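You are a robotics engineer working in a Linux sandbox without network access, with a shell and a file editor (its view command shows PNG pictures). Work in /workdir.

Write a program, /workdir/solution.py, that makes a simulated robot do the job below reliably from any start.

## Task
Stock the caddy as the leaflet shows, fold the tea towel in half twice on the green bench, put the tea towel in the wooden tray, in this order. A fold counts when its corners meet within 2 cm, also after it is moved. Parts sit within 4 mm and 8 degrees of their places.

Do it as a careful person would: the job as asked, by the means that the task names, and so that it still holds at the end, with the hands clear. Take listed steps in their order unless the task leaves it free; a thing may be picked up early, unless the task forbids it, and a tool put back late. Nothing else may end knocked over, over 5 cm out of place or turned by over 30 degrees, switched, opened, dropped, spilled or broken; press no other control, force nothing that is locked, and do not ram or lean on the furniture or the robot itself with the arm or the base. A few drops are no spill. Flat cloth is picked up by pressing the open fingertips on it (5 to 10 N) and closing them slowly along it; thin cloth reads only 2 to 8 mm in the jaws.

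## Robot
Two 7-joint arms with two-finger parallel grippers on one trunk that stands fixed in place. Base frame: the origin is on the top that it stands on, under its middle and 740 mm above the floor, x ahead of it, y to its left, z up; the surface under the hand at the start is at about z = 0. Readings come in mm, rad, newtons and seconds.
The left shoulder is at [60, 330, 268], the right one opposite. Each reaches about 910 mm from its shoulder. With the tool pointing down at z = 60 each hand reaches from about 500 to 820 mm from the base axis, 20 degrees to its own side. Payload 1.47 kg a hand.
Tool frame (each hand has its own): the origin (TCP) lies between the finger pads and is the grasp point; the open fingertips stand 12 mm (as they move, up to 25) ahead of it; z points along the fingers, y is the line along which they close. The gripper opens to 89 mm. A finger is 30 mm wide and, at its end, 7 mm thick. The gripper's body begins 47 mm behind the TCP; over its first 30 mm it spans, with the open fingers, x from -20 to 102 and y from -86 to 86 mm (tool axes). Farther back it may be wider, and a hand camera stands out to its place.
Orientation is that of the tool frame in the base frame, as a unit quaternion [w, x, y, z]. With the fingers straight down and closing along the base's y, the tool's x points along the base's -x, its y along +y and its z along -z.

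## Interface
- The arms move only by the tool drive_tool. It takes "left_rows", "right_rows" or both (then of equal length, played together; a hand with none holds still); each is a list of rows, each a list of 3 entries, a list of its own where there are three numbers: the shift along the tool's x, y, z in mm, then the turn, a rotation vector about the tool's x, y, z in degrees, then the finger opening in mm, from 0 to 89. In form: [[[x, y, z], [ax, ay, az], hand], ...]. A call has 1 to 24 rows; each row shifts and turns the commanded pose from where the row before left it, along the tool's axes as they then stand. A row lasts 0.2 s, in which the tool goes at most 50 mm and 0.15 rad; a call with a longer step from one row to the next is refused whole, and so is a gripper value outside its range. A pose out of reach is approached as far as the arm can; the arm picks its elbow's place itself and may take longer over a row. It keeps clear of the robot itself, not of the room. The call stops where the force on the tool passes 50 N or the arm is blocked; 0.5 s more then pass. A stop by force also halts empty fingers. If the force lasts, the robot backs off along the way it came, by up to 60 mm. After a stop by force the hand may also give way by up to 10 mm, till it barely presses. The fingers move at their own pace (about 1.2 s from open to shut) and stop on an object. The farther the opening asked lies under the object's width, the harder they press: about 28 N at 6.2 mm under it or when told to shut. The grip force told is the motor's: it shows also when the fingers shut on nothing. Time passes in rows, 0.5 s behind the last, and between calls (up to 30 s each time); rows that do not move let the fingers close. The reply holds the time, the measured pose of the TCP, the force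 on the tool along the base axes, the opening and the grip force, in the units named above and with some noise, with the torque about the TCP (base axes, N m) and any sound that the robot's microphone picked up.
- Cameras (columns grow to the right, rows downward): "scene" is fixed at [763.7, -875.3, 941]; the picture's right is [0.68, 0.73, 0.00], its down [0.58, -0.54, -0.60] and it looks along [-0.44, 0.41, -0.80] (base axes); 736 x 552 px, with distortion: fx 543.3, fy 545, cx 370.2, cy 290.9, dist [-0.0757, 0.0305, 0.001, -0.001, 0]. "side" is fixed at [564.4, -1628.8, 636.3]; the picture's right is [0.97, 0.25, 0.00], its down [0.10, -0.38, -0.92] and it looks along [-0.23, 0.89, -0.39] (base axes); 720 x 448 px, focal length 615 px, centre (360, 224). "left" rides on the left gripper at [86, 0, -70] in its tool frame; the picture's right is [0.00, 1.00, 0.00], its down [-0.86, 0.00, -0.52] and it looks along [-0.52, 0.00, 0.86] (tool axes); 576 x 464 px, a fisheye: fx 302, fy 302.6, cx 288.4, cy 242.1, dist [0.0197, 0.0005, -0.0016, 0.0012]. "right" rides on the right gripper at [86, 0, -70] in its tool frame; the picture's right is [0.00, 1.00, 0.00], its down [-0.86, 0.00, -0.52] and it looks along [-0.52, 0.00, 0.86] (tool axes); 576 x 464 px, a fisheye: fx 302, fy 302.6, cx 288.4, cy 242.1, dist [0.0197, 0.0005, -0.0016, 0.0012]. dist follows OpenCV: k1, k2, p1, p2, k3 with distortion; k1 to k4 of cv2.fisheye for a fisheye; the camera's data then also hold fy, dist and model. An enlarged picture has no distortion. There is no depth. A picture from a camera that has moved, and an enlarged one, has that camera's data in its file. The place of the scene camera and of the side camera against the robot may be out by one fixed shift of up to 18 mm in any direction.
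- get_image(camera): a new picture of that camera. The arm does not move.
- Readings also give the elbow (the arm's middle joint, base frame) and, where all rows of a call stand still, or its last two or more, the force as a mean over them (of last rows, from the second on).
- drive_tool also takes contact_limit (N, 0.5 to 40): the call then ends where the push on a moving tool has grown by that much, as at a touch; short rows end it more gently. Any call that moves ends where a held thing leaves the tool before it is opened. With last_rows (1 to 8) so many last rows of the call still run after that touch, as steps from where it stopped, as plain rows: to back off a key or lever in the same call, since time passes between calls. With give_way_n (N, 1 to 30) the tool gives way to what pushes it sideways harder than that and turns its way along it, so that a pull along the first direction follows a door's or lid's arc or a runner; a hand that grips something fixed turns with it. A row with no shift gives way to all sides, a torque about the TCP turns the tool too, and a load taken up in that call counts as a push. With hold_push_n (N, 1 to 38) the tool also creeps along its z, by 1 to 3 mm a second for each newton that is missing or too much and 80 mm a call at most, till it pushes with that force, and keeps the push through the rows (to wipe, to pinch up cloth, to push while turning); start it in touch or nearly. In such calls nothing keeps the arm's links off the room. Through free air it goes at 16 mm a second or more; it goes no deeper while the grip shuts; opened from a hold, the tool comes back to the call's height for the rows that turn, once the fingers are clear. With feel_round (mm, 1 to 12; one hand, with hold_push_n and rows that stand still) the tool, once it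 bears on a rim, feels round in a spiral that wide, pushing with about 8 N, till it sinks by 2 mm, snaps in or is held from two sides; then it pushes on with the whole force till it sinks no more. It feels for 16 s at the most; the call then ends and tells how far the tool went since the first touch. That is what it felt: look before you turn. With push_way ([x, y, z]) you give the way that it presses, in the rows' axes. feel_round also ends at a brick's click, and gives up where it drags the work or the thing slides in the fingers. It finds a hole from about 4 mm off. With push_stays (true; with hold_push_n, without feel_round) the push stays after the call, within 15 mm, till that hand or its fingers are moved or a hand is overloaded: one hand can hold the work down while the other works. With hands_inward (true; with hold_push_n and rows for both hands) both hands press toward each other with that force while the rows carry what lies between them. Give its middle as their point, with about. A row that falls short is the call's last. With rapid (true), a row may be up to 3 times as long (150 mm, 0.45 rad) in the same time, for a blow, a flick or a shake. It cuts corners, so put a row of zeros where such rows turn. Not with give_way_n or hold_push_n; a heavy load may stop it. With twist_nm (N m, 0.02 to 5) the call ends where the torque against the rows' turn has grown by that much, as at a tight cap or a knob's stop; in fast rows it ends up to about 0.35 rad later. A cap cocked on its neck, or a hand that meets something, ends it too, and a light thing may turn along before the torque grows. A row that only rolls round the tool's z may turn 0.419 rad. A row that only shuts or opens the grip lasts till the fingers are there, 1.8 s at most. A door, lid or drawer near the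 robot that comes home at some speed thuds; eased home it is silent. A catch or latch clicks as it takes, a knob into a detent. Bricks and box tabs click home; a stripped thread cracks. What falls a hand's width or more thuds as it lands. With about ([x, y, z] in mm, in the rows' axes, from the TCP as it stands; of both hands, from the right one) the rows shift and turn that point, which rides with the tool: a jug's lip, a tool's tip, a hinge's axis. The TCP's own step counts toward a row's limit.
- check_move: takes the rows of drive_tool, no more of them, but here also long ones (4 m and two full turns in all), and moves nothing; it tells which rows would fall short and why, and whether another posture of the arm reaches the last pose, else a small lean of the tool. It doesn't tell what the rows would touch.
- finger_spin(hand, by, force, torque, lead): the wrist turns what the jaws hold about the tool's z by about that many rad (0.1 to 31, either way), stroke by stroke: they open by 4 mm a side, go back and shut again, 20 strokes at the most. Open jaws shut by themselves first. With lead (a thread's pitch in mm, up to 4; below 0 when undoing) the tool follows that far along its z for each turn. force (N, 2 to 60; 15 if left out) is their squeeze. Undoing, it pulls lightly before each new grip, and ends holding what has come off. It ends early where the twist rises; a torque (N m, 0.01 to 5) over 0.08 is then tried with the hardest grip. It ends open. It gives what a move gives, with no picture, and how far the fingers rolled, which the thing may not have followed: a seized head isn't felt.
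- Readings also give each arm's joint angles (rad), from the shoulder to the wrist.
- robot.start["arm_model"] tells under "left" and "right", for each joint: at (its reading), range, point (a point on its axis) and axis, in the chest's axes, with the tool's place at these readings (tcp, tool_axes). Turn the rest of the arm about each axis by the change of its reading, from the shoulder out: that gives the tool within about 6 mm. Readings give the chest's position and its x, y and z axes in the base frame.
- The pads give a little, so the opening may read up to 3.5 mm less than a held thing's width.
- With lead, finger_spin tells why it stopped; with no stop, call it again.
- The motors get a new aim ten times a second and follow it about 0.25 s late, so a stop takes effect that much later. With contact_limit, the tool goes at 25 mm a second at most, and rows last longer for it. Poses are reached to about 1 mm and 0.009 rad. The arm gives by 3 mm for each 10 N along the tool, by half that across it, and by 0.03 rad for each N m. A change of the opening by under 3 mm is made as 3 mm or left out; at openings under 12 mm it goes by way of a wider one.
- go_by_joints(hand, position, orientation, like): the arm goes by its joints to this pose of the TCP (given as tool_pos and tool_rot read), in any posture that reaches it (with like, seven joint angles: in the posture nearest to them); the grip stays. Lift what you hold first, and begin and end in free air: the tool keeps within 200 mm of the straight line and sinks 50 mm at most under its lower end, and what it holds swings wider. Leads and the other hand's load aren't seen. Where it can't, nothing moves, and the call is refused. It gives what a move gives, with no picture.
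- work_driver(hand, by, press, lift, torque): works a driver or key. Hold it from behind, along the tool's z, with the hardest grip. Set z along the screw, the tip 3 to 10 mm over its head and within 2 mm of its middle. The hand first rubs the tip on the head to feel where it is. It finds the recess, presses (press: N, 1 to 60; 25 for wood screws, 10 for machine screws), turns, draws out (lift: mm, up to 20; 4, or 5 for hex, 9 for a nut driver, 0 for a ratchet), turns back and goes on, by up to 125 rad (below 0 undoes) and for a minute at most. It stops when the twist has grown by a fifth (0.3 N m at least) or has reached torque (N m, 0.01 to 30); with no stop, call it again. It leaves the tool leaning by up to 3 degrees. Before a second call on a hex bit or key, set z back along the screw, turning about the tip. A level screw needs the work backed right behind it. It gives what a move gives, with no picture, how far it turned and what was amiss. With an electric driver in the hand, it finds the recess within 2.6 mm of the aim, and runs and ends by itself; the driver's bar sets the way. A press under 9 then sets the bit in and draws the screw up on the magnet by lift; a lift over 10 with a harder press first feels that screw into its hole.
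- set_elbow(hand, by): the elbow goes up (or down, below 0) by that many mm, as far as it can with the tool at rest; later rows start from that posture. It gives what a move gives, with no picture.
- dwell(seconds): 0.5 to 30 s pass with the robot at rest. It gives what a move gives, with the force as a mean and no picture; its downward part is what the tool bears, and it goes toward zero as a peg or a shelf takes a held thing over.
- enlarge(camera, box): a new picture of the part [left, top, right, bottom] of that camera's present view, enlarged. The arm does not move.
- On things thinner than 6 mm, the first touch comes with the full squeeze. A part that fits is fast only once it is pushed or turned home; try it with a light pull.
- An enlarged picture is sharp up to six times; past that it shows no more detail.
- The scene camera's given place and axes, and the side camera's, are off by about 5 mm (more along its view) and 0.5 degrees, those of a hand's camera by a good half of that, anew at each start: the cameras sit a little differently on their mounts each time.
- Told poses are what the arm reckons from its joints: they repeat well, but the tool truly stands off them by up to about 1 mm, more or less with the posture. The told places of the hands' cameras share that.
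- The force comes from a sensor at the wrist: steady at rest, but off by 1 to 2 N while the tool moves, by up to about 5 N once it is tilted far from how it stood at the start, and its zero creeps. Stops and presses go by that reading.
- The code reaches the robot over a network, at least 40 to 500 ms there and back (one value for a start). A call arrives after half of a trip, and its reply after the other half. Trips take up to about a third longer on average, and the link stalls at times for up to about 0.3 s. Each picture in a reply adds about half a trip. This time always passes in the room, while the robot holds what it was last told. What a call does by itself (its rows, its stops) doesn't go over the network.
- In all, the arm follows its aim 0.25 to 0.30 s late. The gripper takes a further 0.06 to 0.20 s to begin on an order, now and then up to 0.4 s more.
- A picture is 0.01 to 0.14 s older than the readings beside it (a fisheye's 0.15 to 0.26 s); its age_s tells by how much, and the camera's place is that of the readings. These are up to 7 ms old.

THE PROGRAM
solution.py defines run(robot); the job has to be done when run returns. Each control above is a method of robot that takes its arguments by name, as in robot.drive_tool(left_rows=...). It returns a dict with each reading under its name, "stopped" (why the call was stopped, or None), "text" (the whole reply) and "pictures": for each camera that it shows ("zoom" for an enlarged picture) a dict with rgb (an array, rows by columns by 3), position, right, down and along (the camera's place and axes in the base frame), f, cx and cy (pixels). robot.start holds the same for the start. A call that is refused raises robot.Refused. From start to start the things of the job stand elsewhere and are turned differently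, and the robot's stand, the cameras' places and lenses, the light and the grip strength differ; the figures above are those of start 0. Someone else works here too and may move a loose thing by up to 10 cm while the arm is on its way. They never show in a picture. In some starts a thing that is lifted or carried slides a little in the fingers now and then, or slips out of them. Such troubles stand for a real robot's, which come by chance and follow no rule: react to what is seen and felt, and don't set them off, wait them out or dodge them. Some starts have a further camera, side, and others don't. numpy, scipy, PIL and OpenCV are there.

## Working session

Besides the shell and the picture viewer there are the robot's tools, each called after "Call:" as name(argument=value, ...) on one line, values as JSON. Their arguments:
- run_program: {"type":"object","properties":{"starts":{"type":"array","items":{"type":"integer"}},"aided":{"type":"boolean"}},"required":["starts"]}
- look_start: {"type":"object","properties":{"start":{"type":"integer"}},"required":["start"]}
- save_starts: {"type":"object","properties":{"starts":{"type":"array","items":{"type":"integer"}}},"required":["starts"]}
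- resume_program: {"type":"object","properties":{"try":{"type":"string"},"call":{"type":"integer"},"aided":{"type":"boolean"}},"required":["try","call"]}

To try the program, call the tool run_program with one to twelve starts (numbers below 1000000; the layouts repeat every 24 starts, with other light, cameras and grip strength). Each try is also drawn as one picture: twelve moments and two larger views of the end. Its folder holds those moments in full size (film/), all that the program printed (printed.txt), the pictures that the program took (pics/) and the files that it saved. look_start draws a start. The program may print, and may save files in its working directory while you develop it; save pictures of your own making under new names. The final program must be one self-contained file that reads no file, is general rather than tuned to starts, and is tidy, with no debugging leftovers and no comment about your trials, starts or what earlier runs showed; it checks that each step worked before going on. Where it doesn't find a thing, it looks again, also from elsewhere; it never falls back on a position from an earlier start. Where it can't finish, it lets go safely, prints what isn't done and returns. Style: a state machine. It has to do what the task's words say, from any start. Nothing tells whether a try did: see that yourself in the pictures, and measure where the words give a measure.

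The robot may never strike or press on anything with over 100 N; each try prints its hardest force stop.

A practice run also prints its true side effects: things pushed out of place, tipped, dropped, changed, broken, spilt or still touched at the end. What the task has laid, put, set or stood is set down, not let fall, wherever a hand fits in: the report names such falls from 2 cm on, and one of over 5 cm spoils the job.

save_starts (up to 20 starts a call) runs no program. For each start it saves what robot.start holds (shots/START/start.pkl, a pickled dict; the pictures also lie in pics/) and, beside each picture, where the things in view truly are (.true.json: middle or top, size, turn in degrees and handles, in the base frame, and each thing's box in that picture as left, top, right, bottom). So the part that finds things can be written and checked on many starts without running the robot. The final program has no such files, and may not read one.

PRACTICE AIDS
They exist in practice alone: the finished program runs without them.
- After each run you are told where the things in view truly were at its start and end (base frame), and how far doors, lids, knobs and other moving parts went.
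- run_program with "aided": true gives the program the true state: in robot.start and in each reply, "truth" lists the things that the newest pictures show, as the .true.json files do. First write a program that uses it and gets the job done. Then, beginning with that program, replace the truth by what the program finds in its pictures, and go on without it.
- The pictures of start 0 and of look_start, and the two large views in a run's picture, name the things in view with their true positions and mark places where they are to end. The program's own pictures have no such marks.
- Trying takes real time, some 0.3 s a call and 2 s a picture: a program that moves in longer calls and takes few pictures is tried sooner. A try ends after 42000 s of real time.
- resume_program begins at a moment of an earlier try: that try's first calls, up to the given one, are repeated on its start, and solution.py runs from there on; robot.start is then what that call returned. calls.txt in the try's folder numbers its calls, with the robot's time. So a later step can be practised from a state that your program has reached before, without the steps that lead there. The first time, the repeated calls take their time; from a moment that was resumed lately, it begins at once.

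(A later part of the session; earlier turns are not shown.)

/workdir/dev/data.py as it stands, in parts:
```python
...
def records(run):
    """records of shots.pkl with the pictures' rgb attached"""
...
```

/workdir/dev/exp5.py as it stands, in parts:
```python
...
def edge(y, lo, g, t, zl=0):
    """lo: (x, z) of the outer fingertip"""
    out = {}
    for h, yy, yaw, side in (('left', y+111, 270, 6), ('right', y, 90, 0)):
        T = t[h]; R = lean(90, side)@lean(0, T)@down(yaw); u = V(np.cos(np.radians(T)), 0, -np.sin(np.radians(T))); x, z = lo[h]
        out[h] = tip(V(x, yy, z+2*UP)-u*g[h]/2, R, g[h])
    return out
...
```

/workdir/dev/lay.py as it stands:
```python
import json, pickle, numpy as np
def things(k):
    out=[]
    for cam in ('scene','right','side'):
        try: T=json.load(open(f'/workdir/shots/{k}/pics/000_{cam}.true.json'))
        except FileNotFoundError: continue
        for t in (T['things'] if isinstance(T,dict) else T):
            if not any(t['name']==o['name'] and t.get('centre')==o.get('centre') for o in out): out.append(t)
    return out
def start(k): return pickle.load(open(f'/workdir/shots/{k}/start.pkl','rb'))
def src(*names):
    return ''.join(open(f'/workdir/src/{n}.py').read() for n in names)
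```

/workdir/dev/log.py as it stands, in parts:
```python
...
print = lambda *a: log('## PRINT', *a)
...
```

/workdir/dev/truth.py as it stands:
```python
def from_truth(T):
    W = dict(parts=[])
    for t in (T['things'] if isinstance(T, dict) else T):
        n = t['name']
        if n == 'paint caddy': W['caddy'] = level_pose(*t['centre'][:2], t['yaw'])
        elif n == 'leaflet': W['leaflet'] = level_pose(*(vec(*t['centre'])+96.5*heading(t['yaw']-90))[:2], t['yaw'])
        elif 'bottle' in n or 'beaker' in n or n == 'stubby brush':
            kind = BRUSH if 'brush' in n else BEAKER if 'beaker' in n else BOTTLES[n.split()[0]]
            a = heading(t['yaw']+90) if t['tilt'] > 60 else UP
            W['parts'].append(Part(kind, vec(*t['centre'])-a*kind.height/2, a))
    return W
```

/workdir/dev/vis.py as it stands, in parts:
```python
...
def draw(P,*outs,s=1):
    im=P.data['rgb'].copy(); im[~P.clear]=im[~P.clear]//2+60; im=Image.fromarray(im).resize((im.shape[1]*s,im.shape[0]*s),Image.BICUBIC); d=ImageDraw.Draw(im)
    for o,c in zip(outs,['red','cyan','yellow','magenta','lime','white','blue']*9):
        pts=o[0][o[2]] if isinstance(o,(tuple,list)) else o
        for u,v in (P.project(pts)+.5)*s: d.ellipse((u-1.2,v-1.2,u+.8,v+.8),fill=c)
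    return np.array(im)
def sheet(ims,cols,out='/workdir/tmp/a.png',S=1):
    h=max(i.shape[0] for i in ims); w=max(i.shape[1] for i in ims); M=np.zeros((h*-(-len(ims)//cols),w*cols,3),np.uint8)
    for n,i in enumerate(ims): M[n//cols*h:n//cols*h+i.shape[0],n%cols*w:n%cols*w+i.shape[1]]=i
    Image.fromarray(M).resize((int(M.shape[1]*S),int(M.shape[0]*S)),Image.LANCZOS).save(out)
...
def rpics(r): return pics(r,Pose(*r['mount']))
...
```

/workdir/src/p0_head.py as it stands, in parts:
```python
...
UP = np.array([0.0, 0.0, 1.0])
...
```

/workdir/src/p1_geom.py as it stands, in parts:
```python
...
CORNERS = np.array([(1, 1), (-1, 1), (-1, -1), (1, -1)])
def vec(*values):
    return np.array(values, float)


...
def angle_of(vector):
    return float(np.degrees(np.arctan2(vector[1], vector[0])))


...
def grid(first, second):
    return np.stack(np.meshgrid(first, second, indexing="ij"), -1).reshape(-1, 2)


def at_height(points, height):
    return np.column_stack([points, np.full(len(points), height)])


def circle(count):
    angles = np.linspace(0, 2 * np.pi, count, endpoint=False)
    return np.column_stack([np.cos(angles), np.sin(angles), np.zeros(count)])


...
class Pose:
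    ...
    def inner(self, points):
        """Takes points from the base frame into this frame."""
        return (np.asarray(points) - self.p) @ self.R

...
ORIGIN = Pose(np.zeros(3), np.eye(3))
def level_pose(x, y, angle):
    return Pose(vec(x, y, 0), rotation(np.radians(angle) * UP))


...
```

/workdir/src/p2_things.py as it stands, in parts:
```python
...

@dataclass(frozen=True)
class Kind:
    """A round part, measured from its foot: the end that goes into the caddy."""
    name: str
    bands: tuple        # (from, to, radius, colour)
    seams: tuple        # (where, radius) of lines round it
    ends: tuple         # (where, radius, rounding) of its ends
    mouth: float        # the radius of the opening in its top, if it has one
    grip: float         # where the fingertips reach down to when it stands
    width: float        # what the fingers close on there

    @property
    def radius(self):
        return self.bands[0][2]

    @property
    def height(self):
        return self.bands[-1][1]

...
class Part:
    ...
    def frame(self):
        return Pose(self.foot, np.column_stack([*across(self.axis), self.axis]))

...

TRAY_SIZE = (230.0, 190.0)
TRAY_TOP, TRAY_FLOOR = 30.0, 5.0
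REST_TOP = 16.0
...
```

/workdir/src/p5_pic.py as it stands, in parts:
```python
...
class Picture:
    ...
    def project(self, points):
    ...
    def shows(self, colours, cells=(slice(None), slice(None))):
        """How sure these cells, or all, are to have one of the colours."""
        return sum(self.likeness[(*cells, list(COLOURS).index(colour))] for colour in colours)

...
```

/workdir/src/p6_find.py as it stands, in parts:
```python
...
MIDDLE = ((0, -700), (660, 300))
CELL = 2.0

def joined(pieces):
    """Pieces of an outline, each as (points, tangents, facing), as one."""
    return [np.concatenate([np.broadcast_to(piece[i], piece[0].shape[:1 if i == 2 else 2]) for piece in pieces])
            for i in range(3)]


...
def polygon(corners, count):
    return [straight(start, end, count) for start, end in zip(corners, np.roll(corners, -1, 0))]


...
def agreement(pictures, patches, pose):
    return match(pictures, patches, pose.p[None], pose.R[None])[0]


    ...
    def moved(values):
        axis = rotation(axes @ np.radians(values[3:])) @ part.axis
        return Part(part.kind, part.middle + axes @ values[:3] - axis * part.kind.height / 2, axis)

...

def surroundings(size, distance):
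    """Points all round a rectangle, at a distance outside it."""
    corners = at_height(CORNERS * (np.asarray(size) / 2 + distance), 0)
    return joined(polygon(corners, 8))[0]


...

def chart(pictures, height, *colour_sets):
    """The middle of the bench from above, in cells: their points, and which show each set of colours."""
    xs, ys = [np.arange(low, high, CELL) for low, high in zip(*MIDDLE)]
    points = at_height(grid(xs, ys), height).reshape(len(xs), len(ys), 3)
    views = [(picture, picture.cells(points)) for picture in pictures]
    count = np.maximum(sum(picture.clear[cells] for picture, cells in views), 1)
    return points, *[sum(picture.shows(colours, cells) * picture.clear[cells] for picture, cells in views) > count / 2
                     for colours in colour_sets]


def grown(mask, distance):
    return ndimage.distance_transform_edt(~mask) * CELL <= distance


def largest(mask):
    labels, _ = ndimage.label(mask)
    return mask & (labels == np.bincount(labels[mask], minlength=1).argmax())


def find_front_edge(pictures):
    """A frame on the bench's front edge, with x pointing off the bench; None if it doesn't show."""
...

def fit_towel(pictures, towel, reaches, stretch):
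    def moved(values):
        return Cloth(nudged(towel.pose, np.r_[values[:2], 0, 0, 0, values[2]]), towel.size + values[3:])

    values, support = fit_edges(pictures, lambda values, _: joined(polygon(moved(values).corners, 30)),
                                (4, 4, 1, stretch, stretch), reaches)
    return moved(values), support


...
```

View /workdir/tmp/a.png

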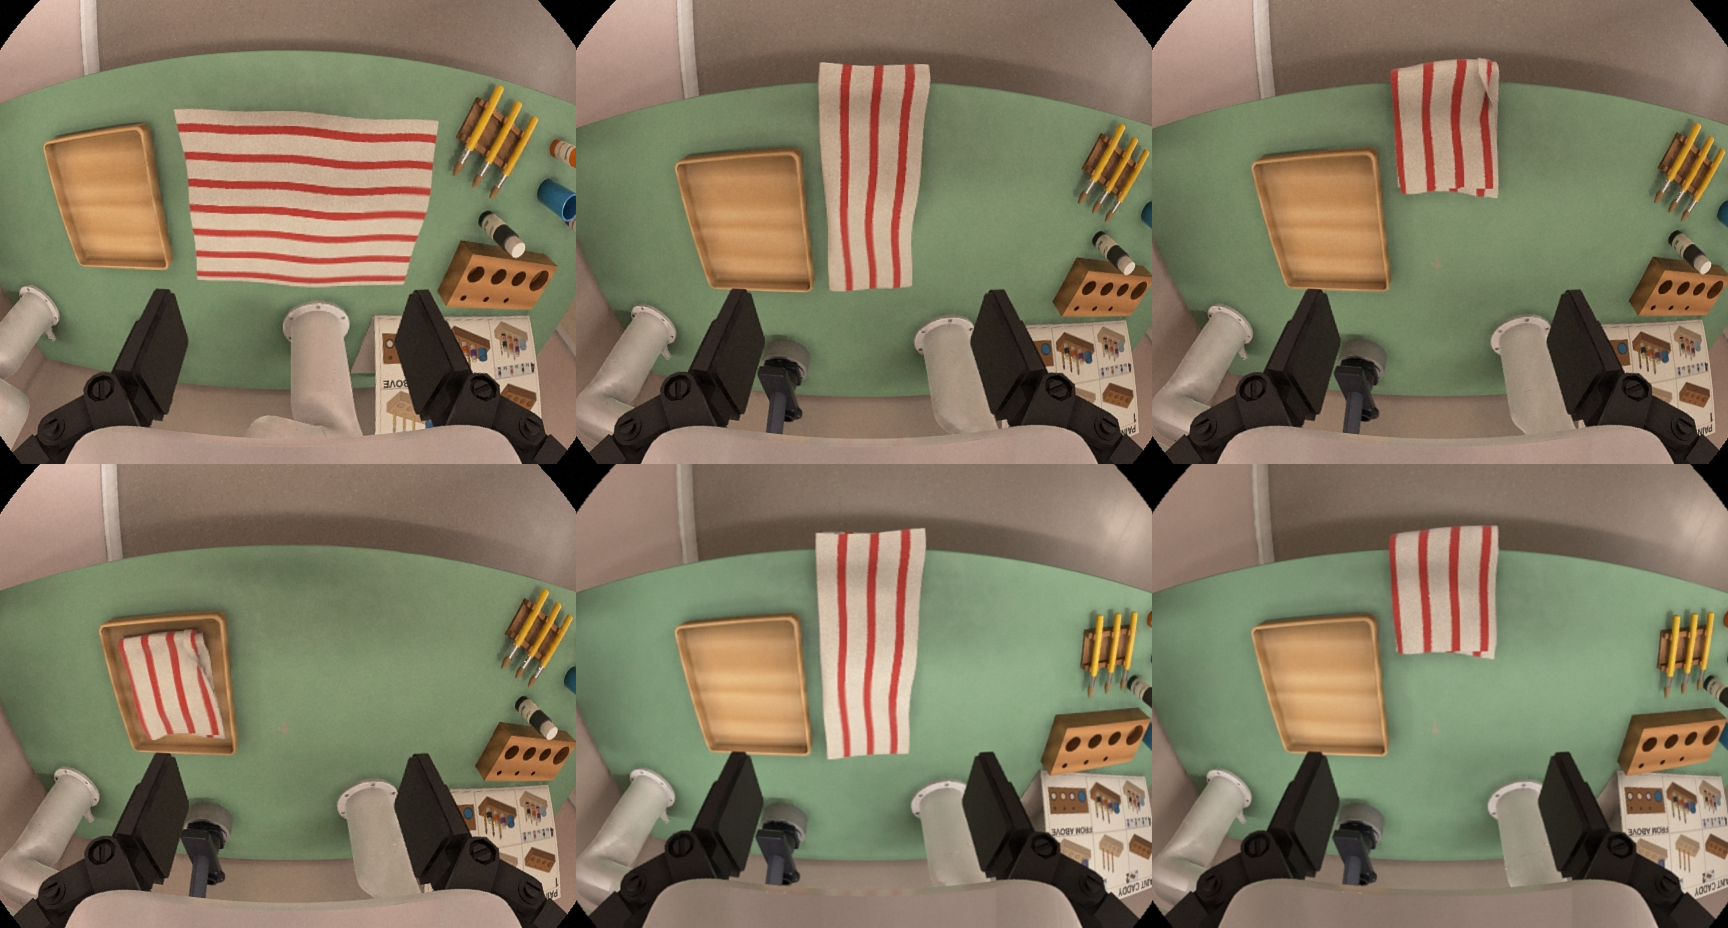

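```bash
cd /workdir && for d in runs/012_* runs/013_* runs/014_* runs/015_*; do echo == $d; grep -E '^## (fold1|gripA|pulled|top|laid2|fold2|gripF|hang|in|tray|variant)' $d/log.txt | grep -v 'None r:' | cut -c1-150; done 2>/dev/null | head -120
```

```text
== runs/012_start13
## variant ('on', 70, 'back')
## fold1 [[547, -242, -9], [544, -238, -10], [186, -240, 1], [186, -243, 3]] d01 5 d23 4 max 361 top 13.0 open 0.53 mid [362.0, -174.0, 2.0]
## top 62.4 None l: err [0.3, 0.6, -0.1] 0.2deg F[-0.2, -2.8, 0.4] gap 3.6(28.2) r: err [0.4, 0.3, -0.7] 0.2deg F[-0.7, 2.9, 0.0] gap 6.0(2.7)
## top [[545, -239, -5], [542, -235, -5], [364, -233, 64], [361, -236, 69]] d01 5 d23 7 max 198 top 105.0 open 0.3 mid [410.0, -171.0, 29.0]
## laid2 [[544, -239, -5], [541, -235, -6], [447, -233, 7], [447, -236, 8]] d01 5 d23 3 max 98 top 41.0 open 0.25 mid [447.0, -171.0, 7.0]
## fold2 [[544, -239, -5], [541, -235, -6], [447, -235, 8], [443, -239, 9]] d01 5 d23 6 max 102 top 27.0 open 0.25 mid [447.0, -171.0, 6.0]
== runs/012_start14
## variant ('off', 55, 'back')
## fold1 [[547, -242, -6], [543, -238, -7], [184, -240, 1], [185, -243, 2]] d01 6 d23 3 max 363 top 13.0 open 0.53 mid [361.0, -174.0, 2.0]
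## top 52.5 None l: err [-1.4, 0.8, 0.3] 0.5deg F[0.2, -0.8, 0.1] gap 3.1(25.9) r: err [-0.2, 0.8, -0.3] 0.2deg F[-0.3, 1.1, -0.6] gap 11.5(15.9)
## top [[546, -242, -8], [543, -237, -8], [365, -239, 75], [372, -239, 80]] d01 6 d23 9 max 199 top 99.0 open 0.34 mid [405.0, -174.0, 22.0]
## laid2 [[545, -244, -15], [542, -239, -15], [483, -240, 14], [489, -239, 17]] d01 6 d23 7 max 69 top 35.0 open 0.26 mid [453.0, -173.0, 6.0]
## fold2 [[547, -244, -12], [544, -240, -12], [512, -242, 20], [544, -239, 10]] d01 5 d23 34 max 47 top 23.0 open 0.27 mid [457.0, -173.0, 4.0]
## hang 78.5 None l: err [-0.1, -0.2, 0.2] 0.2deg F[0.1, -0.1, 0.1] gap 10.1(24.3) r: err [0.3, 0.4, 0.1] 0.4deg F[0.1, 0.3, -0.7] gap 3.5(25.5)
## hang [[250, -59, 206], [250, -52, 203], [234, -59, 183], [248, -55, 203]] d01 8 d23 25 max 28 top 211.0 open 0.08 mid [231.0, 13.0, 120.0]
## tray [[421, -58, 8], [418, -53, 6], [383, -59, 19], [410, -55, 11]] d01 6 d23 28 max 40 top 35.0 open 0.26 mid [324.0, 10.0, 10.0]
== runs/012_start2
## variant ('on', 70, 'strip')
## fold1 [[547, -243, -7], [543, -239, -7], [185, -240, 1], [185, -243, 3]] d01 6 d23 4 max 362 top 13.0 open 0.53 mid [361.0, -175.0, 2.0]
## top 49.8 None l: err [0.8, 0.1, 0.6] 0.4deg F[0.4, -2.9, -0.1] gap 3.5(27.7) r: err [0.3, 0.2, 0.2] 0.4deg F[0.2, 3.3, -0.7] gap 3.5(27.8)
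## top [[545, -242, -28], [539, -238, -28], [360, -236, 66], [362, -240, 68]] d01 7 d23 5 max 208 top 105.0 open 0.3 mid [415.0, -175.0, 25.0]
## laid2 [[543, -245, -30], [536, -240, -30], [445, -236, 7], [447, -240, 9]] d01 9 d23 5 max 105 top 39.0 open 0.26 mid [449.0, -175.0, 6.0]
## fold2 [[543, -245, -29], [538, -240, -29], [450, -239, 9], [450, -240, 11]] d01 7 d23 2 max 101 top 27.0 open 0.25 mid [451.0, -175.0, 3.0]
== runs/012_start4
## variant ('off', 70, 'strip')
## fold1 [[547, -242, -8], [543, -238, -8], [185, -237, 1], [186, -242, 3]] d01 6 d23 5 max 362 top 15.0 open 0.54 mid [362.0, -174.0, 2.0]
## top 59.0 None l: err [0.2, 0.6, -0.7] 0.2deg F[-0.3, 0.1, 0.5] gap 4.8(2.7) r: err [-0.2, 0.7, 0.4] 0.2deg F[0.4, 0.9, -1.1] gap 2.5(28.5)
## top [[546, -241, -23], [541, -236, -23], [350, -233, 83], [374, -237, 78]] d01 7 d23 25 max 223 top 109.0 open 0.32 mid [411.0, -174.0, 24.0]
## laid2 [[543, -242, -26], [539, -238, -26], [475, -235, 18], [478, -238, 14]] d01 6 d23 6 max 81 top 43.0 open 0.26 mid [452.0, -174.0, 7.0]
## fold2 [[545, -242, -25], [541, -238, -24], [477, -238, 6], [480, -240, 7]] d01 6 d23 4 max 75 top 35.0 open 0.26 mid [453.0, -174.0, 5.0]
== runs/012_start5
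## variant ('on', 70, 'open')
## fold1 [[547, -241, -6], [543, -238, -6], [185, -236, 1], [185, -243, 2]] d01 5 d23 7 max 362 top 16.0 open 0.53 mid [361.0, -173.0, 2.0]
## top 51.9 None l: err [0.5, -0.6, -0.7] 0.4deg F[0.6, -2.7, 0.8] gap 3.6(27.7) r: err [0.4, 0.3, -0.2] 0.6deg F[-0.3, 3.1, -0.2] gap 5.2(17.3)
## top [[546, -241, -7], [542, -237, -7], [369, -232, 60], [360, -238, 66]] d01 6 d23 12 max 200 top 107.0 open 0.3 mid [409.0, -174.0, 29.0]
## laid2 [[546, -237, -20], [543, -233, -19], [444, -232, 6], [444, -237, 7]] d01 5 d23 5 max 106 top 42.0 open 0.26 mid [447.0, -174.0, 7.0]
## fold2 [[546, -237, -20], [542, -233, -19], [446, -233, 9], [445, -236, 12]] d01 6 d23 4 max 106 top 21.0 open 0.26 mid [448.0, -174.0, 4.0]
== runs/012_start8
## variant ('off', 70, 'open')
== runs/013_start14
## variant {'T': 42, 'd': 26, 'Z': 165, 'E': -15, 'x0': 222, 'x': 356, 'm': 36}
## fold1 [[537, -247, 2], [532, -243, 1], [177, -243, 1], [178, -246, 3]] d01 6 d23 4 max 360 top 21.0 open 0.51 mid [351.0, -177.0, 3.0]
## gripA0 [[537, -247, 2], [532, -243, 1], [177, -243, 1], [178, -246, 3]] d01 6 d23 4 max 360 top 21.0 open 0.51 mid [351.0, -177.0, 3.0]
## gripA 53.1 stopped in row 2 (right hand): the force on the tool passed its limit at 62 N (the readings are from after the stop); the commanded pose
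## gripA [[537, -247, 2], [532, -243, 1], [177, -243, 1], [178, -246, 3]] d01 6 d23 4 max 360 top 21.0 open 0.51 mid [351.0, -177.0, 3.0]
## pulled [[537, -247, 2], [532, -243, 1], [177, -243, 1], [178, -246, 3]] d01 6 d23 4 max 360 top 21.0 open 0.51 mid [351.0, -177.0, 3.0]
## pulled2 [[537, -247, 2], [532, -243, 1], [177, -243, 1], [178, -246, 3]] d01 6 d23 4 max 360 top 21.0 open 0.51 mid [351.0, -177.0, 3.0]
## top [[537, -247, 2], [532, -243, 1], [177, -243, 1], [178, -246, 3]] d01 6 d23 4 max 360 top 21.0 open 0.51 mid [351.0, -177.0, 3.0]
## laid2 [[537, -247, 2], [532, -243, 1], [177, -243, 1], [178, -246, 3]] d01 6 d23 4 max 360 top 21.0 open 0.51 mid [351.0, -177.0, 3.0]
## fold2 [[537, -247, 2], [532, -243, 1], [177, -243, 1], [178, -246, 3]] d01 6 d23 4 max 360 top 21.0 open 0.51 mid [351.0, -177.0, 3.0]
== runs/013_start2
## variant {'T': 42, 'd': 26, 'Z': 165, 'E': -15, 'x0': 232, 'x': 362, 'm': 36}
## fold1 [[541, -249, -1], [537, -247, -2], [183, -240, 1], [183, -244, 3]] d01 5 d23 4 max 358 top 22.0 open 0.49 mid [358.0, -178.0, 4.0]
## gripA0 [[541, -249, -1], [537, -247, -2], [183, -240, 1], [183, -244, 3]] d01 5 d23 4 max 358 top 22.0 open 0.49 mid [358.0, -178.0, 4.0]
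## gripA 51.7 stopped in row 3 (right hand): the force on the tool passed its limit at 56 N (the readings are from after the stop); the commanded pose
## gripA [[541, -249, -1], [537, -247, -2], [183, -240, 1], [183, -244, 3]] d01 5 d23 4 max 358 top 22.0 open 0.49 mid [358.0, -178.0, 4.0]
## pulled [[541, -250, -1], [537, -247, -2], [183, -240, 1], [183, -244, 3]] d01 5 d23 4 max 358 top 22.0 open 0.49 mid [358.0, -178.0, 4.0]
## pulled2 [[541, -250, -1], [537, -247, -2], [183, -240, 1], [183, -244, 3]] d01 5 d23 4 max 358 top 22.0 open 0.49 mid [358.0, -178.0, 4.0]
## top [[541, -250, -1], [537, -247, -2], [183, -240, 1], [183, -244, 3]] d01 5 d23 4 max 358 top 22.0 open 0.49 mid [358.0, -178.0, 4.0]
## laid2 [[541, -250, -1], [537, -247, -2], [183, -240, 1], [183, -244, 3]] d01 5 d23 4 max 358 top 22.0 open 0.49 mid [358.0, -178.0, 4.0]
## fold2 [[541, -250, -1], [537, -247, -2], [183, -240, 1], [183, -244, 3]] d01 5 d23 4 max 358 top 22.0 open 0.49 mid [358.0, -178.0, 4.0]
== runs/013_start4
## variant {'T': 42, 'd': 26, 'Z': 178, 'E': -15, 'x0': 232, 'x': 362, 'm': 22}
## fold1 [[544, -245, -3], [538, -242, -3], [182, -238, 1], [181, -245, 3]] d01 7 d23 7 max 363 top 16.0 open 0.51 mid [358.0, -176.0, 2.0]
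## gripA0 [[544, -245, -3], [538, -242, -3], [182, -238, 1], [181, -245, 3]] d01 7 d23 7 max 363 top 16.0 open 0.51 mid [358.0, -176.0, 2.0]
## gripA 48.2 stopped in row 3 (right hand): the force on the tool passed its limit at 55 N (the readings are from after the stop); the commanded pose
## gripA [[544, -245, -3], [538, -242, -3], [182, -238, 1], [181, -245, 3]] d01 7 d23 7 max 363 top 16.0 open 0.51 mid [358.0, -176.0, 2.0]
## pulled [[544, -245, -3], [538, -242, -3], [182, -238, 1], [181, -245, 3]] d01 7 d23 7 max 363 top 16.0 open 0.51 mid [358.0, -176.0, 2.0]
## pulled2 [[544, -245, -3], [538, -242, -3], [182, -238, 1], [181, -245, 3]] d01 7 d23 7 max 363 top 16.0 open 0.51 mid [358.0, -176.0, 2.0]
## top [[544, -245, -3], [538, -242, -3], [182, -238, 1], [181, -245, 3]] d01 7 d23 7 max 363 top 16.0 open 0.51 mid [358.0, -176.0, 2.0]
## laid2 [[544, -245, -3], [538, -242, -3], [182, -238, 1], [181, -245, 3]] d01 7 d23 7 max 363 top 16.0 open 0.51 mid [358.0, -176.0, 2.0]
## fold2 [[544, -245, -3], [538, -242, -3], [182, -238, 1], [181, -245, 3]] d01 7 d23 7 max 363 top 16.0 open 0.51 mid [358.0, -176.0, 2.0]
== runs/013_start8
## variant {'T': 42, 'd': 26, 'Z': 150, 'E': -15, 'x0': 232, 'x': 362, 'm': 48}
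## fold1 [[545, -245, -4], [541, -240, -4], [181, -238, 1], [182, -244, 3]] d01 6 d23 6 max 364 top 17.0 open 0.52 mid [359.0, -175.0, 2.0]
## gripA0 [[545, -245, -4], [541, -240, -4], [181, -238, 1], [182, -244, 3]] d01 6 d23 6 max 364 top 17.0 open 0.52 mid [359.0, -175.0, 2.0]
## gripA [[542, -244, 16], [541, -236, 10], [182, -238, 1], [182, -244, 3]] d01 10 d23 6 max 360 top 18.0 open 0.51 mid [359.0, -175.0, 3.0]
## pulled [[656, -245, 116], [656, -238, 112], [353, -242, 1], [355, -249, 3]] d01 8 d23 8 max 324 top 116.0 open 0.45 mid [523.0, -178.0, 22.0]
## pulled2 [[666, -245, 117], [666, -238, 113], [366, -243, 1], [368, -250, 3]] d01 8 d23 8 max 322 top 117.0 open 0.44 mid [534.0, -178.0, 22.0]
## top [[454, -244, 135], [468, -240, 136], [366, -243, 1], [368, -250, 3]] d01 15 d23 8 max 169 top 137.0 open 0.28 mid [478.0, -179.0, 29.0]
## laid2 [[375, -249, 22], [381, -242, 23], [366, -243, 1], [368, -250, 3]] d01 9 d23 8 max 27 top 29.0 open 0.27 mid [456.0, -179.0, 4.0]
## fold2 [[369, -250, 4], [376, -244, 6], [366, -243, 1], [368, -250, 2]] d01 9 d23 7 max 11 top 22.0 open 0.27 mid [456.0, -179.0, 3.0]
## gripF0 [[369, -250, 4], [376, -244, 6], [366, -243, 1], [368, -250, 2]] d01 9 d23 7 max 11 top 22.0 open 0.27 mid [456.0, -179.0, 3.0]
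## gripF [[378, -248, 4], [387, -243, 6], [370, -242, 1], [372, -249, 2]] d01 10 d23 7 max 18 top 29.0 open 0.27 mid [462.0, -178.0, 6.0]
## hang [[252, -50, 37], [246, -47, 48], [262, -60, 35], [256, -52, 28]] d01 13 d23 12 max 24 top 217.0 open 0.06 mid [242.0, 11.0, 124.0]
## in [[239, -56, 8], [249, -54, 11], [251, -62, 6], [235, -57, 6]] d01 11 d23 17 max 17 top 48.0 open 0.25 mid [328.0, 10.0, 13.0]
## tray [[239, -56, 8], [249, -54, 11], [251, -62, 6], [235, -57, 6]] d01 11 d23 17 max 17 top 29.0 open 0.28 mid [330.0, 10.0, 10.0]
== runs/014_start8
## variant {'off': 68, 'x0': 215, 'T': 42, 'end': (388, 42)}
## fold2 [[369, -250, 4], [376, -244, 6], [366, -243, 1], [368, -250, 2]] d01 9 d23 7 max 11 top 22.0 open 0.27 mid [456.0, -179.0, 3.0]
## gripF [[375, -249, 4], [384, -244, 6], [368, -243, 1], [370, -249, 2]] d01 10 d23 6 max 17 top 30.0 open 0.27 mid [460.0, -179.0, 6.0]
## hang [[249, -50, 38], [243, -47, 49], [260, -52, 32], [253, -52, 29]] d01 13 d23 8 max 25 top 219.0 open 0.06 mid [238.0, 11.0, 125.0]
## in [[247, -60, 8], [256, -58, 11], [245, -61, 6], [241, -57, 7]] d01 10 d23 6 max 16 top 61.0 open 0.26 mid [329.0, 10.0, 18.0]
## tray [[247, -60, 8], [256, -58, 11], [245, -61, 6], [241, -57, 7]] d01 10 d23 6 max 16 top 23.0 open 0.28 mid [331.0, 10.0, 9.0]
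== runs/015_start8
## variant {'off': 42, 'x0': 215, 'T': 42, 'end': (388, 42)}
## fold2 [[369, -250, 4], [376, -244, 6], [366, -243, 1], [368, -250, 2]] d01 9 d23 7 max 11 top 22.0 open 0.27 mid [456.0, -179.0, 3.0]
## gripF [[377, -251, 4], [390, -249, 6], [373, -245, 1], [376, -251, 2]] d01 13 d23 7 max 18 top 31.0 open 0.26 mid [463.0, -180.0, 7.0]
## hang [[231, -63, 41], [228, -59, 56], [237, -78, 39], [231, -80, 42]] d01 16 d23 7 max 27 top 219.0 open 0.08 mid [237.0, 2.0, 126.0]
## in [[245, -57, 8], [257, -55, 11], [249, -61, 6], [246, -63, 8]] d01 13 d23 4 max 14 top 61.0 open 0.24 mid [333.0, 6.0, 21.0]
## tray [[243, -57, 8], [254, -54, 11], [249, -61, 6], [246, -63, 8]] d01 12 d23 4 max 12 top 30.0 open 0.27 mid [336.0, 5.0, 12.0]
```

```bash
cd /workdir && cat >> dev/vis.py <<'EOF'
def ortho(P,x0,x1,y0,y1,z=0,s=2.0,marks=()):
    """top view: up = +x, left = +y"""
    xs=np.arange(x1,x0,-1/s); ys=np.arange(y1,y0,-1/s); pts=at_height(grid(xs,ys),z).reshape(len(xs),len(ys),3)
    im=cv2.remap(P.data['rgb'],P.project(pts).astype(np.float32),None,cv2.INTER_CUBIC)
    for m,c in zip(marks,[(0,0,255),(0,255,255),(255,0,255),(255,255,0),(0,0,0)]):
        for p in np.atleast_2d(m):
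            p=np.r_[p,z][:3]; c0=P.camera.p; q=c0+(p-c0)*(c0[2]-z)/(c0[2]-p[2]); cv2.circle(im,(int((y1-q[1])*s),int((x1-q[0])*s)),1 if len(np.atleast_2d(m))>8 else 2,c,-1)
    return im
def tcorners(r): return np.array([t['own_corners'] for t in r['truth'] if t['name']=='tea towel'][0])
EOF
cat > tmp/v23.py <<'EOF'
exec(open('/workdir/dev/vis.py').read())
R=records('runs/021_start9')
P=rpics(R[3])[0]; P2=rpics(R[5])[0]
rim=joined(polygon(at_height(CORNERS*TRAY_SIZE/2+(320,10),30),12))[0]
sheet([ortho(P,140,470,-500,-100,1,2,[tcorners(R[3])]),ortho(P2,180,470,-105,125,30,2.3,[rim])],2)
EOF
python3 tmp/v23.py
```

```text
(no output)
```

View /workdir/tmp/a.png

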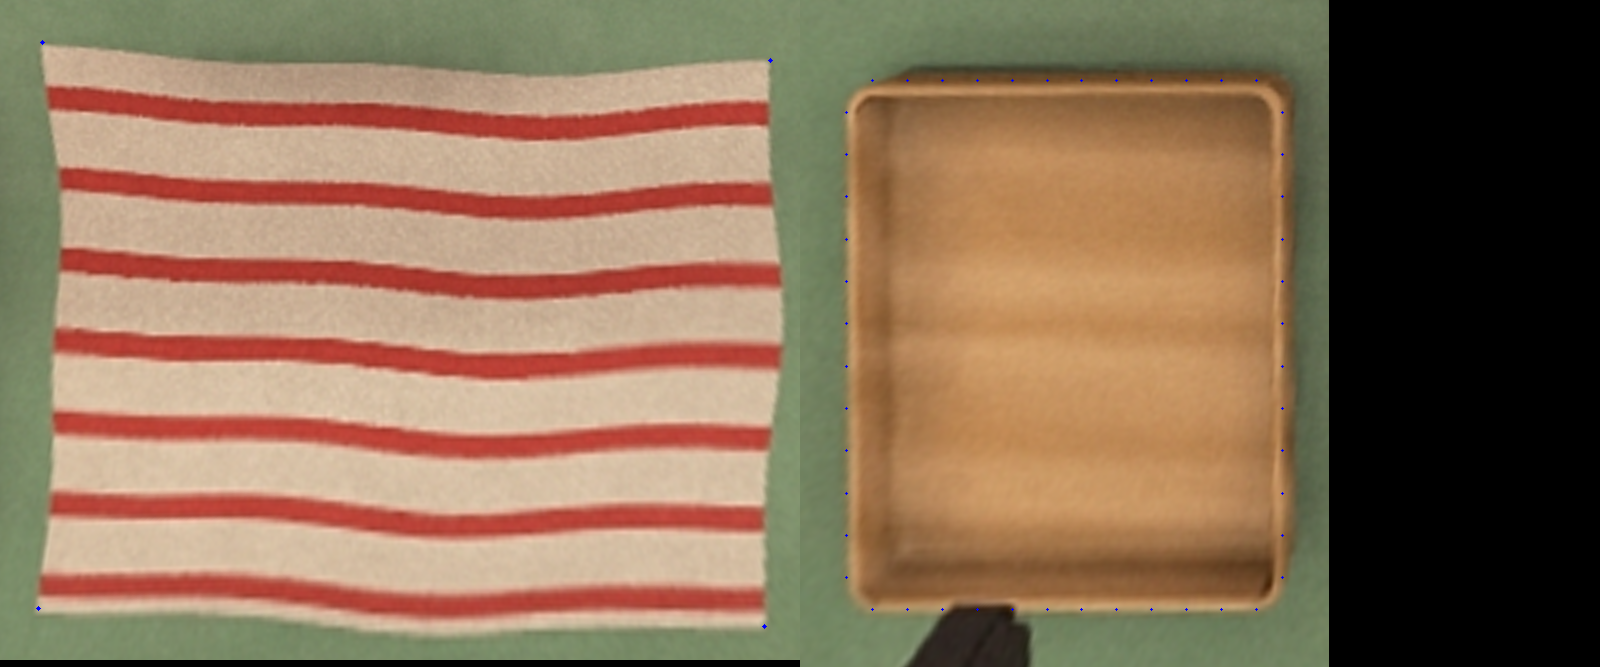

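```bash
cd /workdir && cat > tmp/v23.py <<'EOF'
exec(open('/workdir/dev/vis.py').read())
R=records('runs/021_start11')
sheet([draw(rpics(R[i])[0],tcorners(R[i])) for i in (4,6,7,9,10,11)],3)
EOF
python3 tmp/v23.py
```

```text
(no output)
```

View /workdir/tmp/a.png

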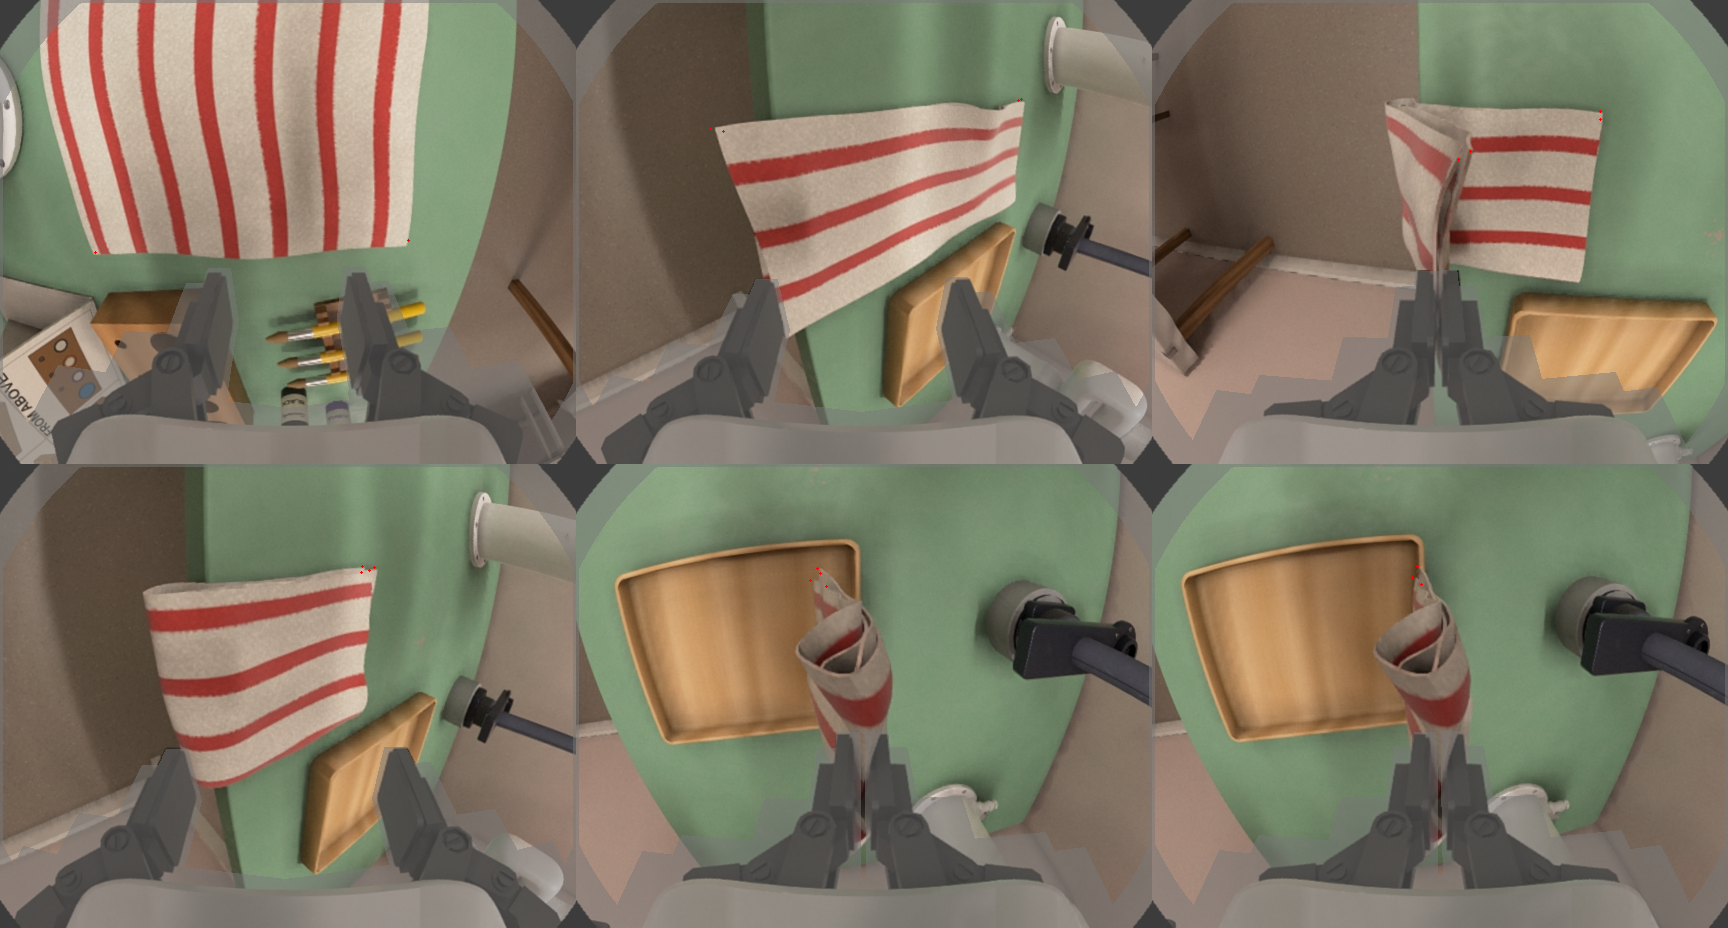

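```bash
cd /workdir && cp -r src bak/src_021 && python3 - <<'EOF'
s=open('src/p2_things.py').read()
a=s.index('@dataclass(frozen=True)\nclass Cloth'); b=s.index('TRAY_SIZE =')
s=s[:a]+'''@dataclass(frozen=True)
class Cloth:
    """The towel as it is seen to lie, open or folded."""
    points: np.ndarray
    pose: Pose          # of the rectangle round it; x runs along the longer side
    size: np.ndarray
    patches: list       # cloth just inside its outline and none just outside

    def farthest(self, x, y):
        """Its outermost point in a direction of its own frame."""
        return self.points[(self.points @ self.pose.R @ (x, y, 0)).argmax()]

    @property
    def corners(self):
        return np.array([self.farthest(*corner) for corner in CORNERS])


'''+s[b:]
s=s.replace("TRAY_TOP, TRAY_FLOOR = 30.0, 5.0","TRAY_TOP = 30.0")
open('src/p2_things.py','w').write(s)

s=open('src/p6_find.py').read()
a=s.index('def surroundings'); b=s.index('def chart')
s=s[:a]+s[b:]
a=s.index('def fit_towel')
s=s[:a]+'''def rectangle_round(points):
    """The frame and the size of the least rectangle round these points, the longer side first."""
    middle, size, angle = cv2.minAreaRect(points[:, :2].astype(np.float32))
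    angle = (angle + 90 * (size[1] > size[0]) + 45) % 180 - 45
    return level_pose(*middle, angle), vec(max(size), min(size))


def find_tray(pictures, edge):
    """The tray's frame, with x along its longer side; None unless its whole outline shows."""
    points, wood = chart(pictures, TRAY_TOP / 2, ("wood", "dark wood"))
    tray = largest(shrunk(wood & (edge.inner(points)[..., 0] < -5), 1))
    if not tray.any():
        return None
    pose, size = rectangle_round(points[tray])
    return pose if (np.abs(size - TRAY_SIZE - 10) < 20).all() else None


def find_towel(pictures, edge, height):
    """The towel, known by its red stripes, or None. Off the bench the stripes alone tell of it."""
    points, red, pale = chart(pictures, height, ("red",), ("white", "red", "black"))
    stripes = grown(shrunk(red, 1), 1)
    if stripes.sum() * CELL ** 2 < 1500:
        return None
    striped, on_bench = largest(shrunk(grown(stripes, 30), 30)), edge.inner(points)[..., 0] < -5
    cloth = largest(ndimage.binary_fill_holes(striped | pale & grown(striped, 28) & on_bench))
    inside, outside = [points[mask & ~shrunk(mask, CELL) & on_bench][::8] for mask in (shrunk(cloth, 5), grown(cloth, 7))]
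    return Cloth(points[cloth], *rectangle_round(points[cloth]),
                 [(("white", "red"), inside, UP), (("green", "wood", "dark wood"), outside, UP)])
'''
s=s.replace('''def largest(mask):''','''def shrunk(mask, distance):
    return ~grown(~mask, distance)


def largest(mask):''').replace("CELL = 2.0","CELL = 1.0")
open('src/p6_find.py','w').write(s)
EOF
cat > tmp/v24.py <<'EOF'
exec(open('/workdir/dev/vis.py').read())
ims=[]
for run in sorted(glob.glob(sys.argv[1])):
  R=records(run); print(run); last=None; e=None
  for i,r in enumerate(R):
    if r['tag'] not in ('look_over','fold_back','lay_in_tray','pinch','pull_out','lift_out'): continue
    V=rpics(r)[:1]; t=time.time(); tc=tcorners(r)
    if r['tag']=='look_over': e=find_front_edge(V)
    print(' ',i,r['tag'],end=' ')
    if r['tag'] in ('look_over','lay_in_tray'):
        tr=find_tray(V,e); print('edge',e.p[0].round(1),'tray',tr and (tr.p[:2],round(angle_of(tr.R[:,0]),1)),end=' ')
    if r['tag'] in ('look_over','fold_back'):
        tw=find_towel(V,e,3); last=tw
        print(tw.pose.p[:2],round(angle_of(tw.pose.R[:,0]),1),tw.size.round(),'fill %.2f'%(len(tw.points)/tw.size.prod()),tw.corners[:,:2].astype(int).tolist(),tw.farthest(1,-.5)[0],tw.farthest(.3,-1)[1],'\n        true',tc[:,:2].astype(int).tolist(),end=' ')
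        im=ortho(V[0],130,600,-520,130,3,.7,[tw.patches[0][1],tw.patches[1][1]]); ims.append(im)
    if r['tag'] in ('pinch','pull_out','lift_out'): print('agree %.2f'%agreement(V,last.patches,ORIGIN),['%.2f'%agreement(V,last.patches,ORIGIN.moved(vec(*d,0))) for d in ((12,0),(-12,0),(0,12),(0,-12))],end=' ')
    print('%.1fs'%(time.time()-t))
sheet(ims[:12],4)
EOF
python3 tmp/v24.py 'runs/021_*'
```

```text
runs/021_start1
  3 look_over edge 517.8 tray (array([314.5,  13.5]), 0.0) [ 300.82 -306.82] 89.0 [375. 290.] fill 0.94 [[168, -120], [157, -482], [441, -485], [449, -124]] 447.0 -124.0 
        true [[449, -121], [166, -119], [157, -482], [441, -484]] 0.5s
  4 pinch agree 0.93 ['0.59', '0.61', '0.58', '0.91'] 0.1s
runs/021_start11
  3 look_over edge 518.9 tray (array([316.76,  16.54]), -0.7) [ 298.84 -302.76] 88.2 [375. 291.] fill 0.93 [[164, -118], [155, -478], [437, -482], [449, -122]] 448.0 -125.0 
        true [[449, -121], [166, -119], [157, -482], [440, -485]] 0.5s
  4 pinch agree 0.89 ['0.55', '0.55', '0.59', '0.92'] 0.1s
  5 look_over edge 517.8 tray (array([315.49,  13.51]), -0.6) [ 357.42 -178.66] -0.5 [370. 146.] fill 0.90 [[511, -111], [173, -110], [185, -246], [541, -231]] 542.0 -252.0 
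        true [[548, -251], [542, -248], [194, -247], [189, -249]] 0.5s
  6 pull_out agree 0.50 ['0.52', '0.54', '0.87', '0.06'] 0.1s
  7 fold_back [ 458.62 -176.99] 2.2 [162. 146.] fill 0.85 [[515, -102], [375, -109], [385, -249], [542, -238]] 542.0 -239.0 
        true [[470, -249], [474, -244], [385, -244], [387, -250]] 0.3s
  8 look_over edge 518.5 tray (array([316.49,  12.33]), -0.9) [ 453.01 -178.52] 1.4 [187. 147.] fill 0.88 [[534, -111], [371, -111], [363, -251], [547, -237]] 548.0 -239.0 
        true [[365, -249], [378, -247], [384, -245], [385, -250]] 0.4s
  9 lift_out agree 0.87 ['0.75', '0.80', '0.83', '0.28'] 0.1s
  10 lay_in_tray edge 518.5 tray (array([319. ,  12.5]), 0.0) 0.2s
  11 lay_in_tray edge 518.5 tray (array([320.03,  11.53]), -1.0) 0.2s
  12 look_over edge 518.4 tray None [330.32  12.6 ] -1.8 [185. 154.] fill 0.90 [[420, 84], [240, 87], [236, -53], [419, -59]] 420.0 -61.0 
        true [[240, -58], [257, -50], [252, -52], [259, -62]] 0.5s
runs/021_start3
  3 look_over edge 517.6 tray (array([313.5,  15.5]), 0.0) [ 299.85 -306.29] 89.0 [376. 292.] fill 0.93 [[165, -121], [158, -485], [441, -485], [448, -121]] 448.0 -123.0 
        true [[449, -121], [166, -119], [157, -482], [440, -485]] 0.5s
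  4 look_over edge 517.6 tray (array([313.5,  15. ]), 0.0) [ 299.37 -306.29] 89.0 [375. 293.] fill 0.93 [[165, -121], [158, -485], [441, -485], [449, -123]] 448.0 -123.0 
        true [[449, -121], [166, -119], [157, -482], [440, -485]] 0.5s
  5 look_over edge 517.5 tray (array([313.52,  15.11]), 0.3) [ 299.37 -306.29] 89.0 [375. 293.] fill 0.93 [[165, -121], [158, -483], [441, -485], [449, -123]] 448.0 -123.0 
        true [[449, -121], [166, -119], [157, -482], [440, -485]] 0.5s
  6 look_over edge 517.5 tray (array([313.49,  14.83]), 0.5) [ 299.35 -306.29] 89.0 [375. 293.] fill 0.93 [[165, -121], [158, -483], [441, -485], [449, -123]] 448.0 -123.0 
        true [[449, -121], [166, -119], [157, -482], [440, -485]] 0.5s
  7 look_over edge 517.5 tray (array([313.53,  15.32]), 0.5) [ 299.35 -306.29] 89.0 [375. 293.] fill 0.93 [[165, -121], [158, -483], [441, -485], [449, -123]] 448.0 -123.0 
        true [[449, -121], [166, -119], [157, -482], [440, -485]] 0.5s
  8 look_over edge 517.5 tray (array([313.5,  15.5]), 0.0) [ 299.37 -306.29] 89.0 [375. 293.] fill 0.93 [[165, -121], [158, -483], [441, -485], [449, -123]] 448.0 -123.0 
        true [[449, -121], [166, -119], [157, -482], [440, -485]] 0.5s
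  9 look_over edge 517.5 tray (array([313.53,  15.58]), 0.5) [ 299.37 -306.29] 89.0 [375. 293.] fill 0.93 [[165, -121], [158, -483], [441, -485], [449, -123]] 448.0 -123.0 
        true [[449, -121], [166, -119], [157, -482], [440, -485]] 0.5s
runs/021_start9
  3 look_over edge 517.6 tray (array([314.5,  14.5]), 0.0) [ 299.02 -304.4 ] 88.7 [375. 292.] fill 0.93 [[165, -118], [158, -481], [440, -483], [447, -120]] 447.0 -122.0 
        true [[449, -121], [166, -119], [157, -482], [440, -485]] 0.5s
  4 pinch agree 0.92 ['0.58', '0.61', '0.92', '0.62'] 0.1s
  5 look_over edge 518.5 tray (array([314.5,  14.5]), 0.0) [ 362.01 -178.69] -0.2 [360. 144.] fill 0.91 [[513, -110], [186, -110], [195, -247], [541, -229]] 542.0 -251.0 
        true [[545, -253], [542, -249], [194, -214], [195, -249]] 0.5s
  6 pull_out agree 0.87 ['0.87', '0.81', '0.92', '0.12'] 0.1s
  7 fold_back [ 472.65 -173.56] 2.4 [196. 143.] fill 0.82 [[563, -99], [374, -109], [385, -248], [545, -231]] 546.0 -232.0 
        true [[473, -253], [478, -247], [384, -213], [386, -249]] 0.3s
  8 look_over edge 518.8 tray (array([315.31,  13.72]), 0.5) [ 451.1  -176.96] 0.6 [192. 147.] fill 0.89 [[535, -108], [362, -110], [358, -250], [547, -231]] 547.0 -243.0 
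        true [[357, -251], [374, -250], [384, -214], [385, -249]] 0.4s
  9 lift_out agree 0.65 ['0.43', '0.65', '0.78', '0.28'] 0.1s
  10 lay_in_tray edge 518.8 tray (array([321.5,  15.5]), 0.0) 0.2s
  11 lay_in_tray edge 518.8 tray (array([323. ,  15.5]), 0.0) 0.2s
  12 look_over edge 518.3 tray (array([314.5,  14. ]), 0.0) [310.45  16.82] 2.9 [193. 153.] fill 0.91 [[398, 90], [213, 83], [218, -63], [402, -48]] 402.0 -48.0 
        true [[222, -64], [233, -64], [255, -8], [244, -59]] 0.5s
```

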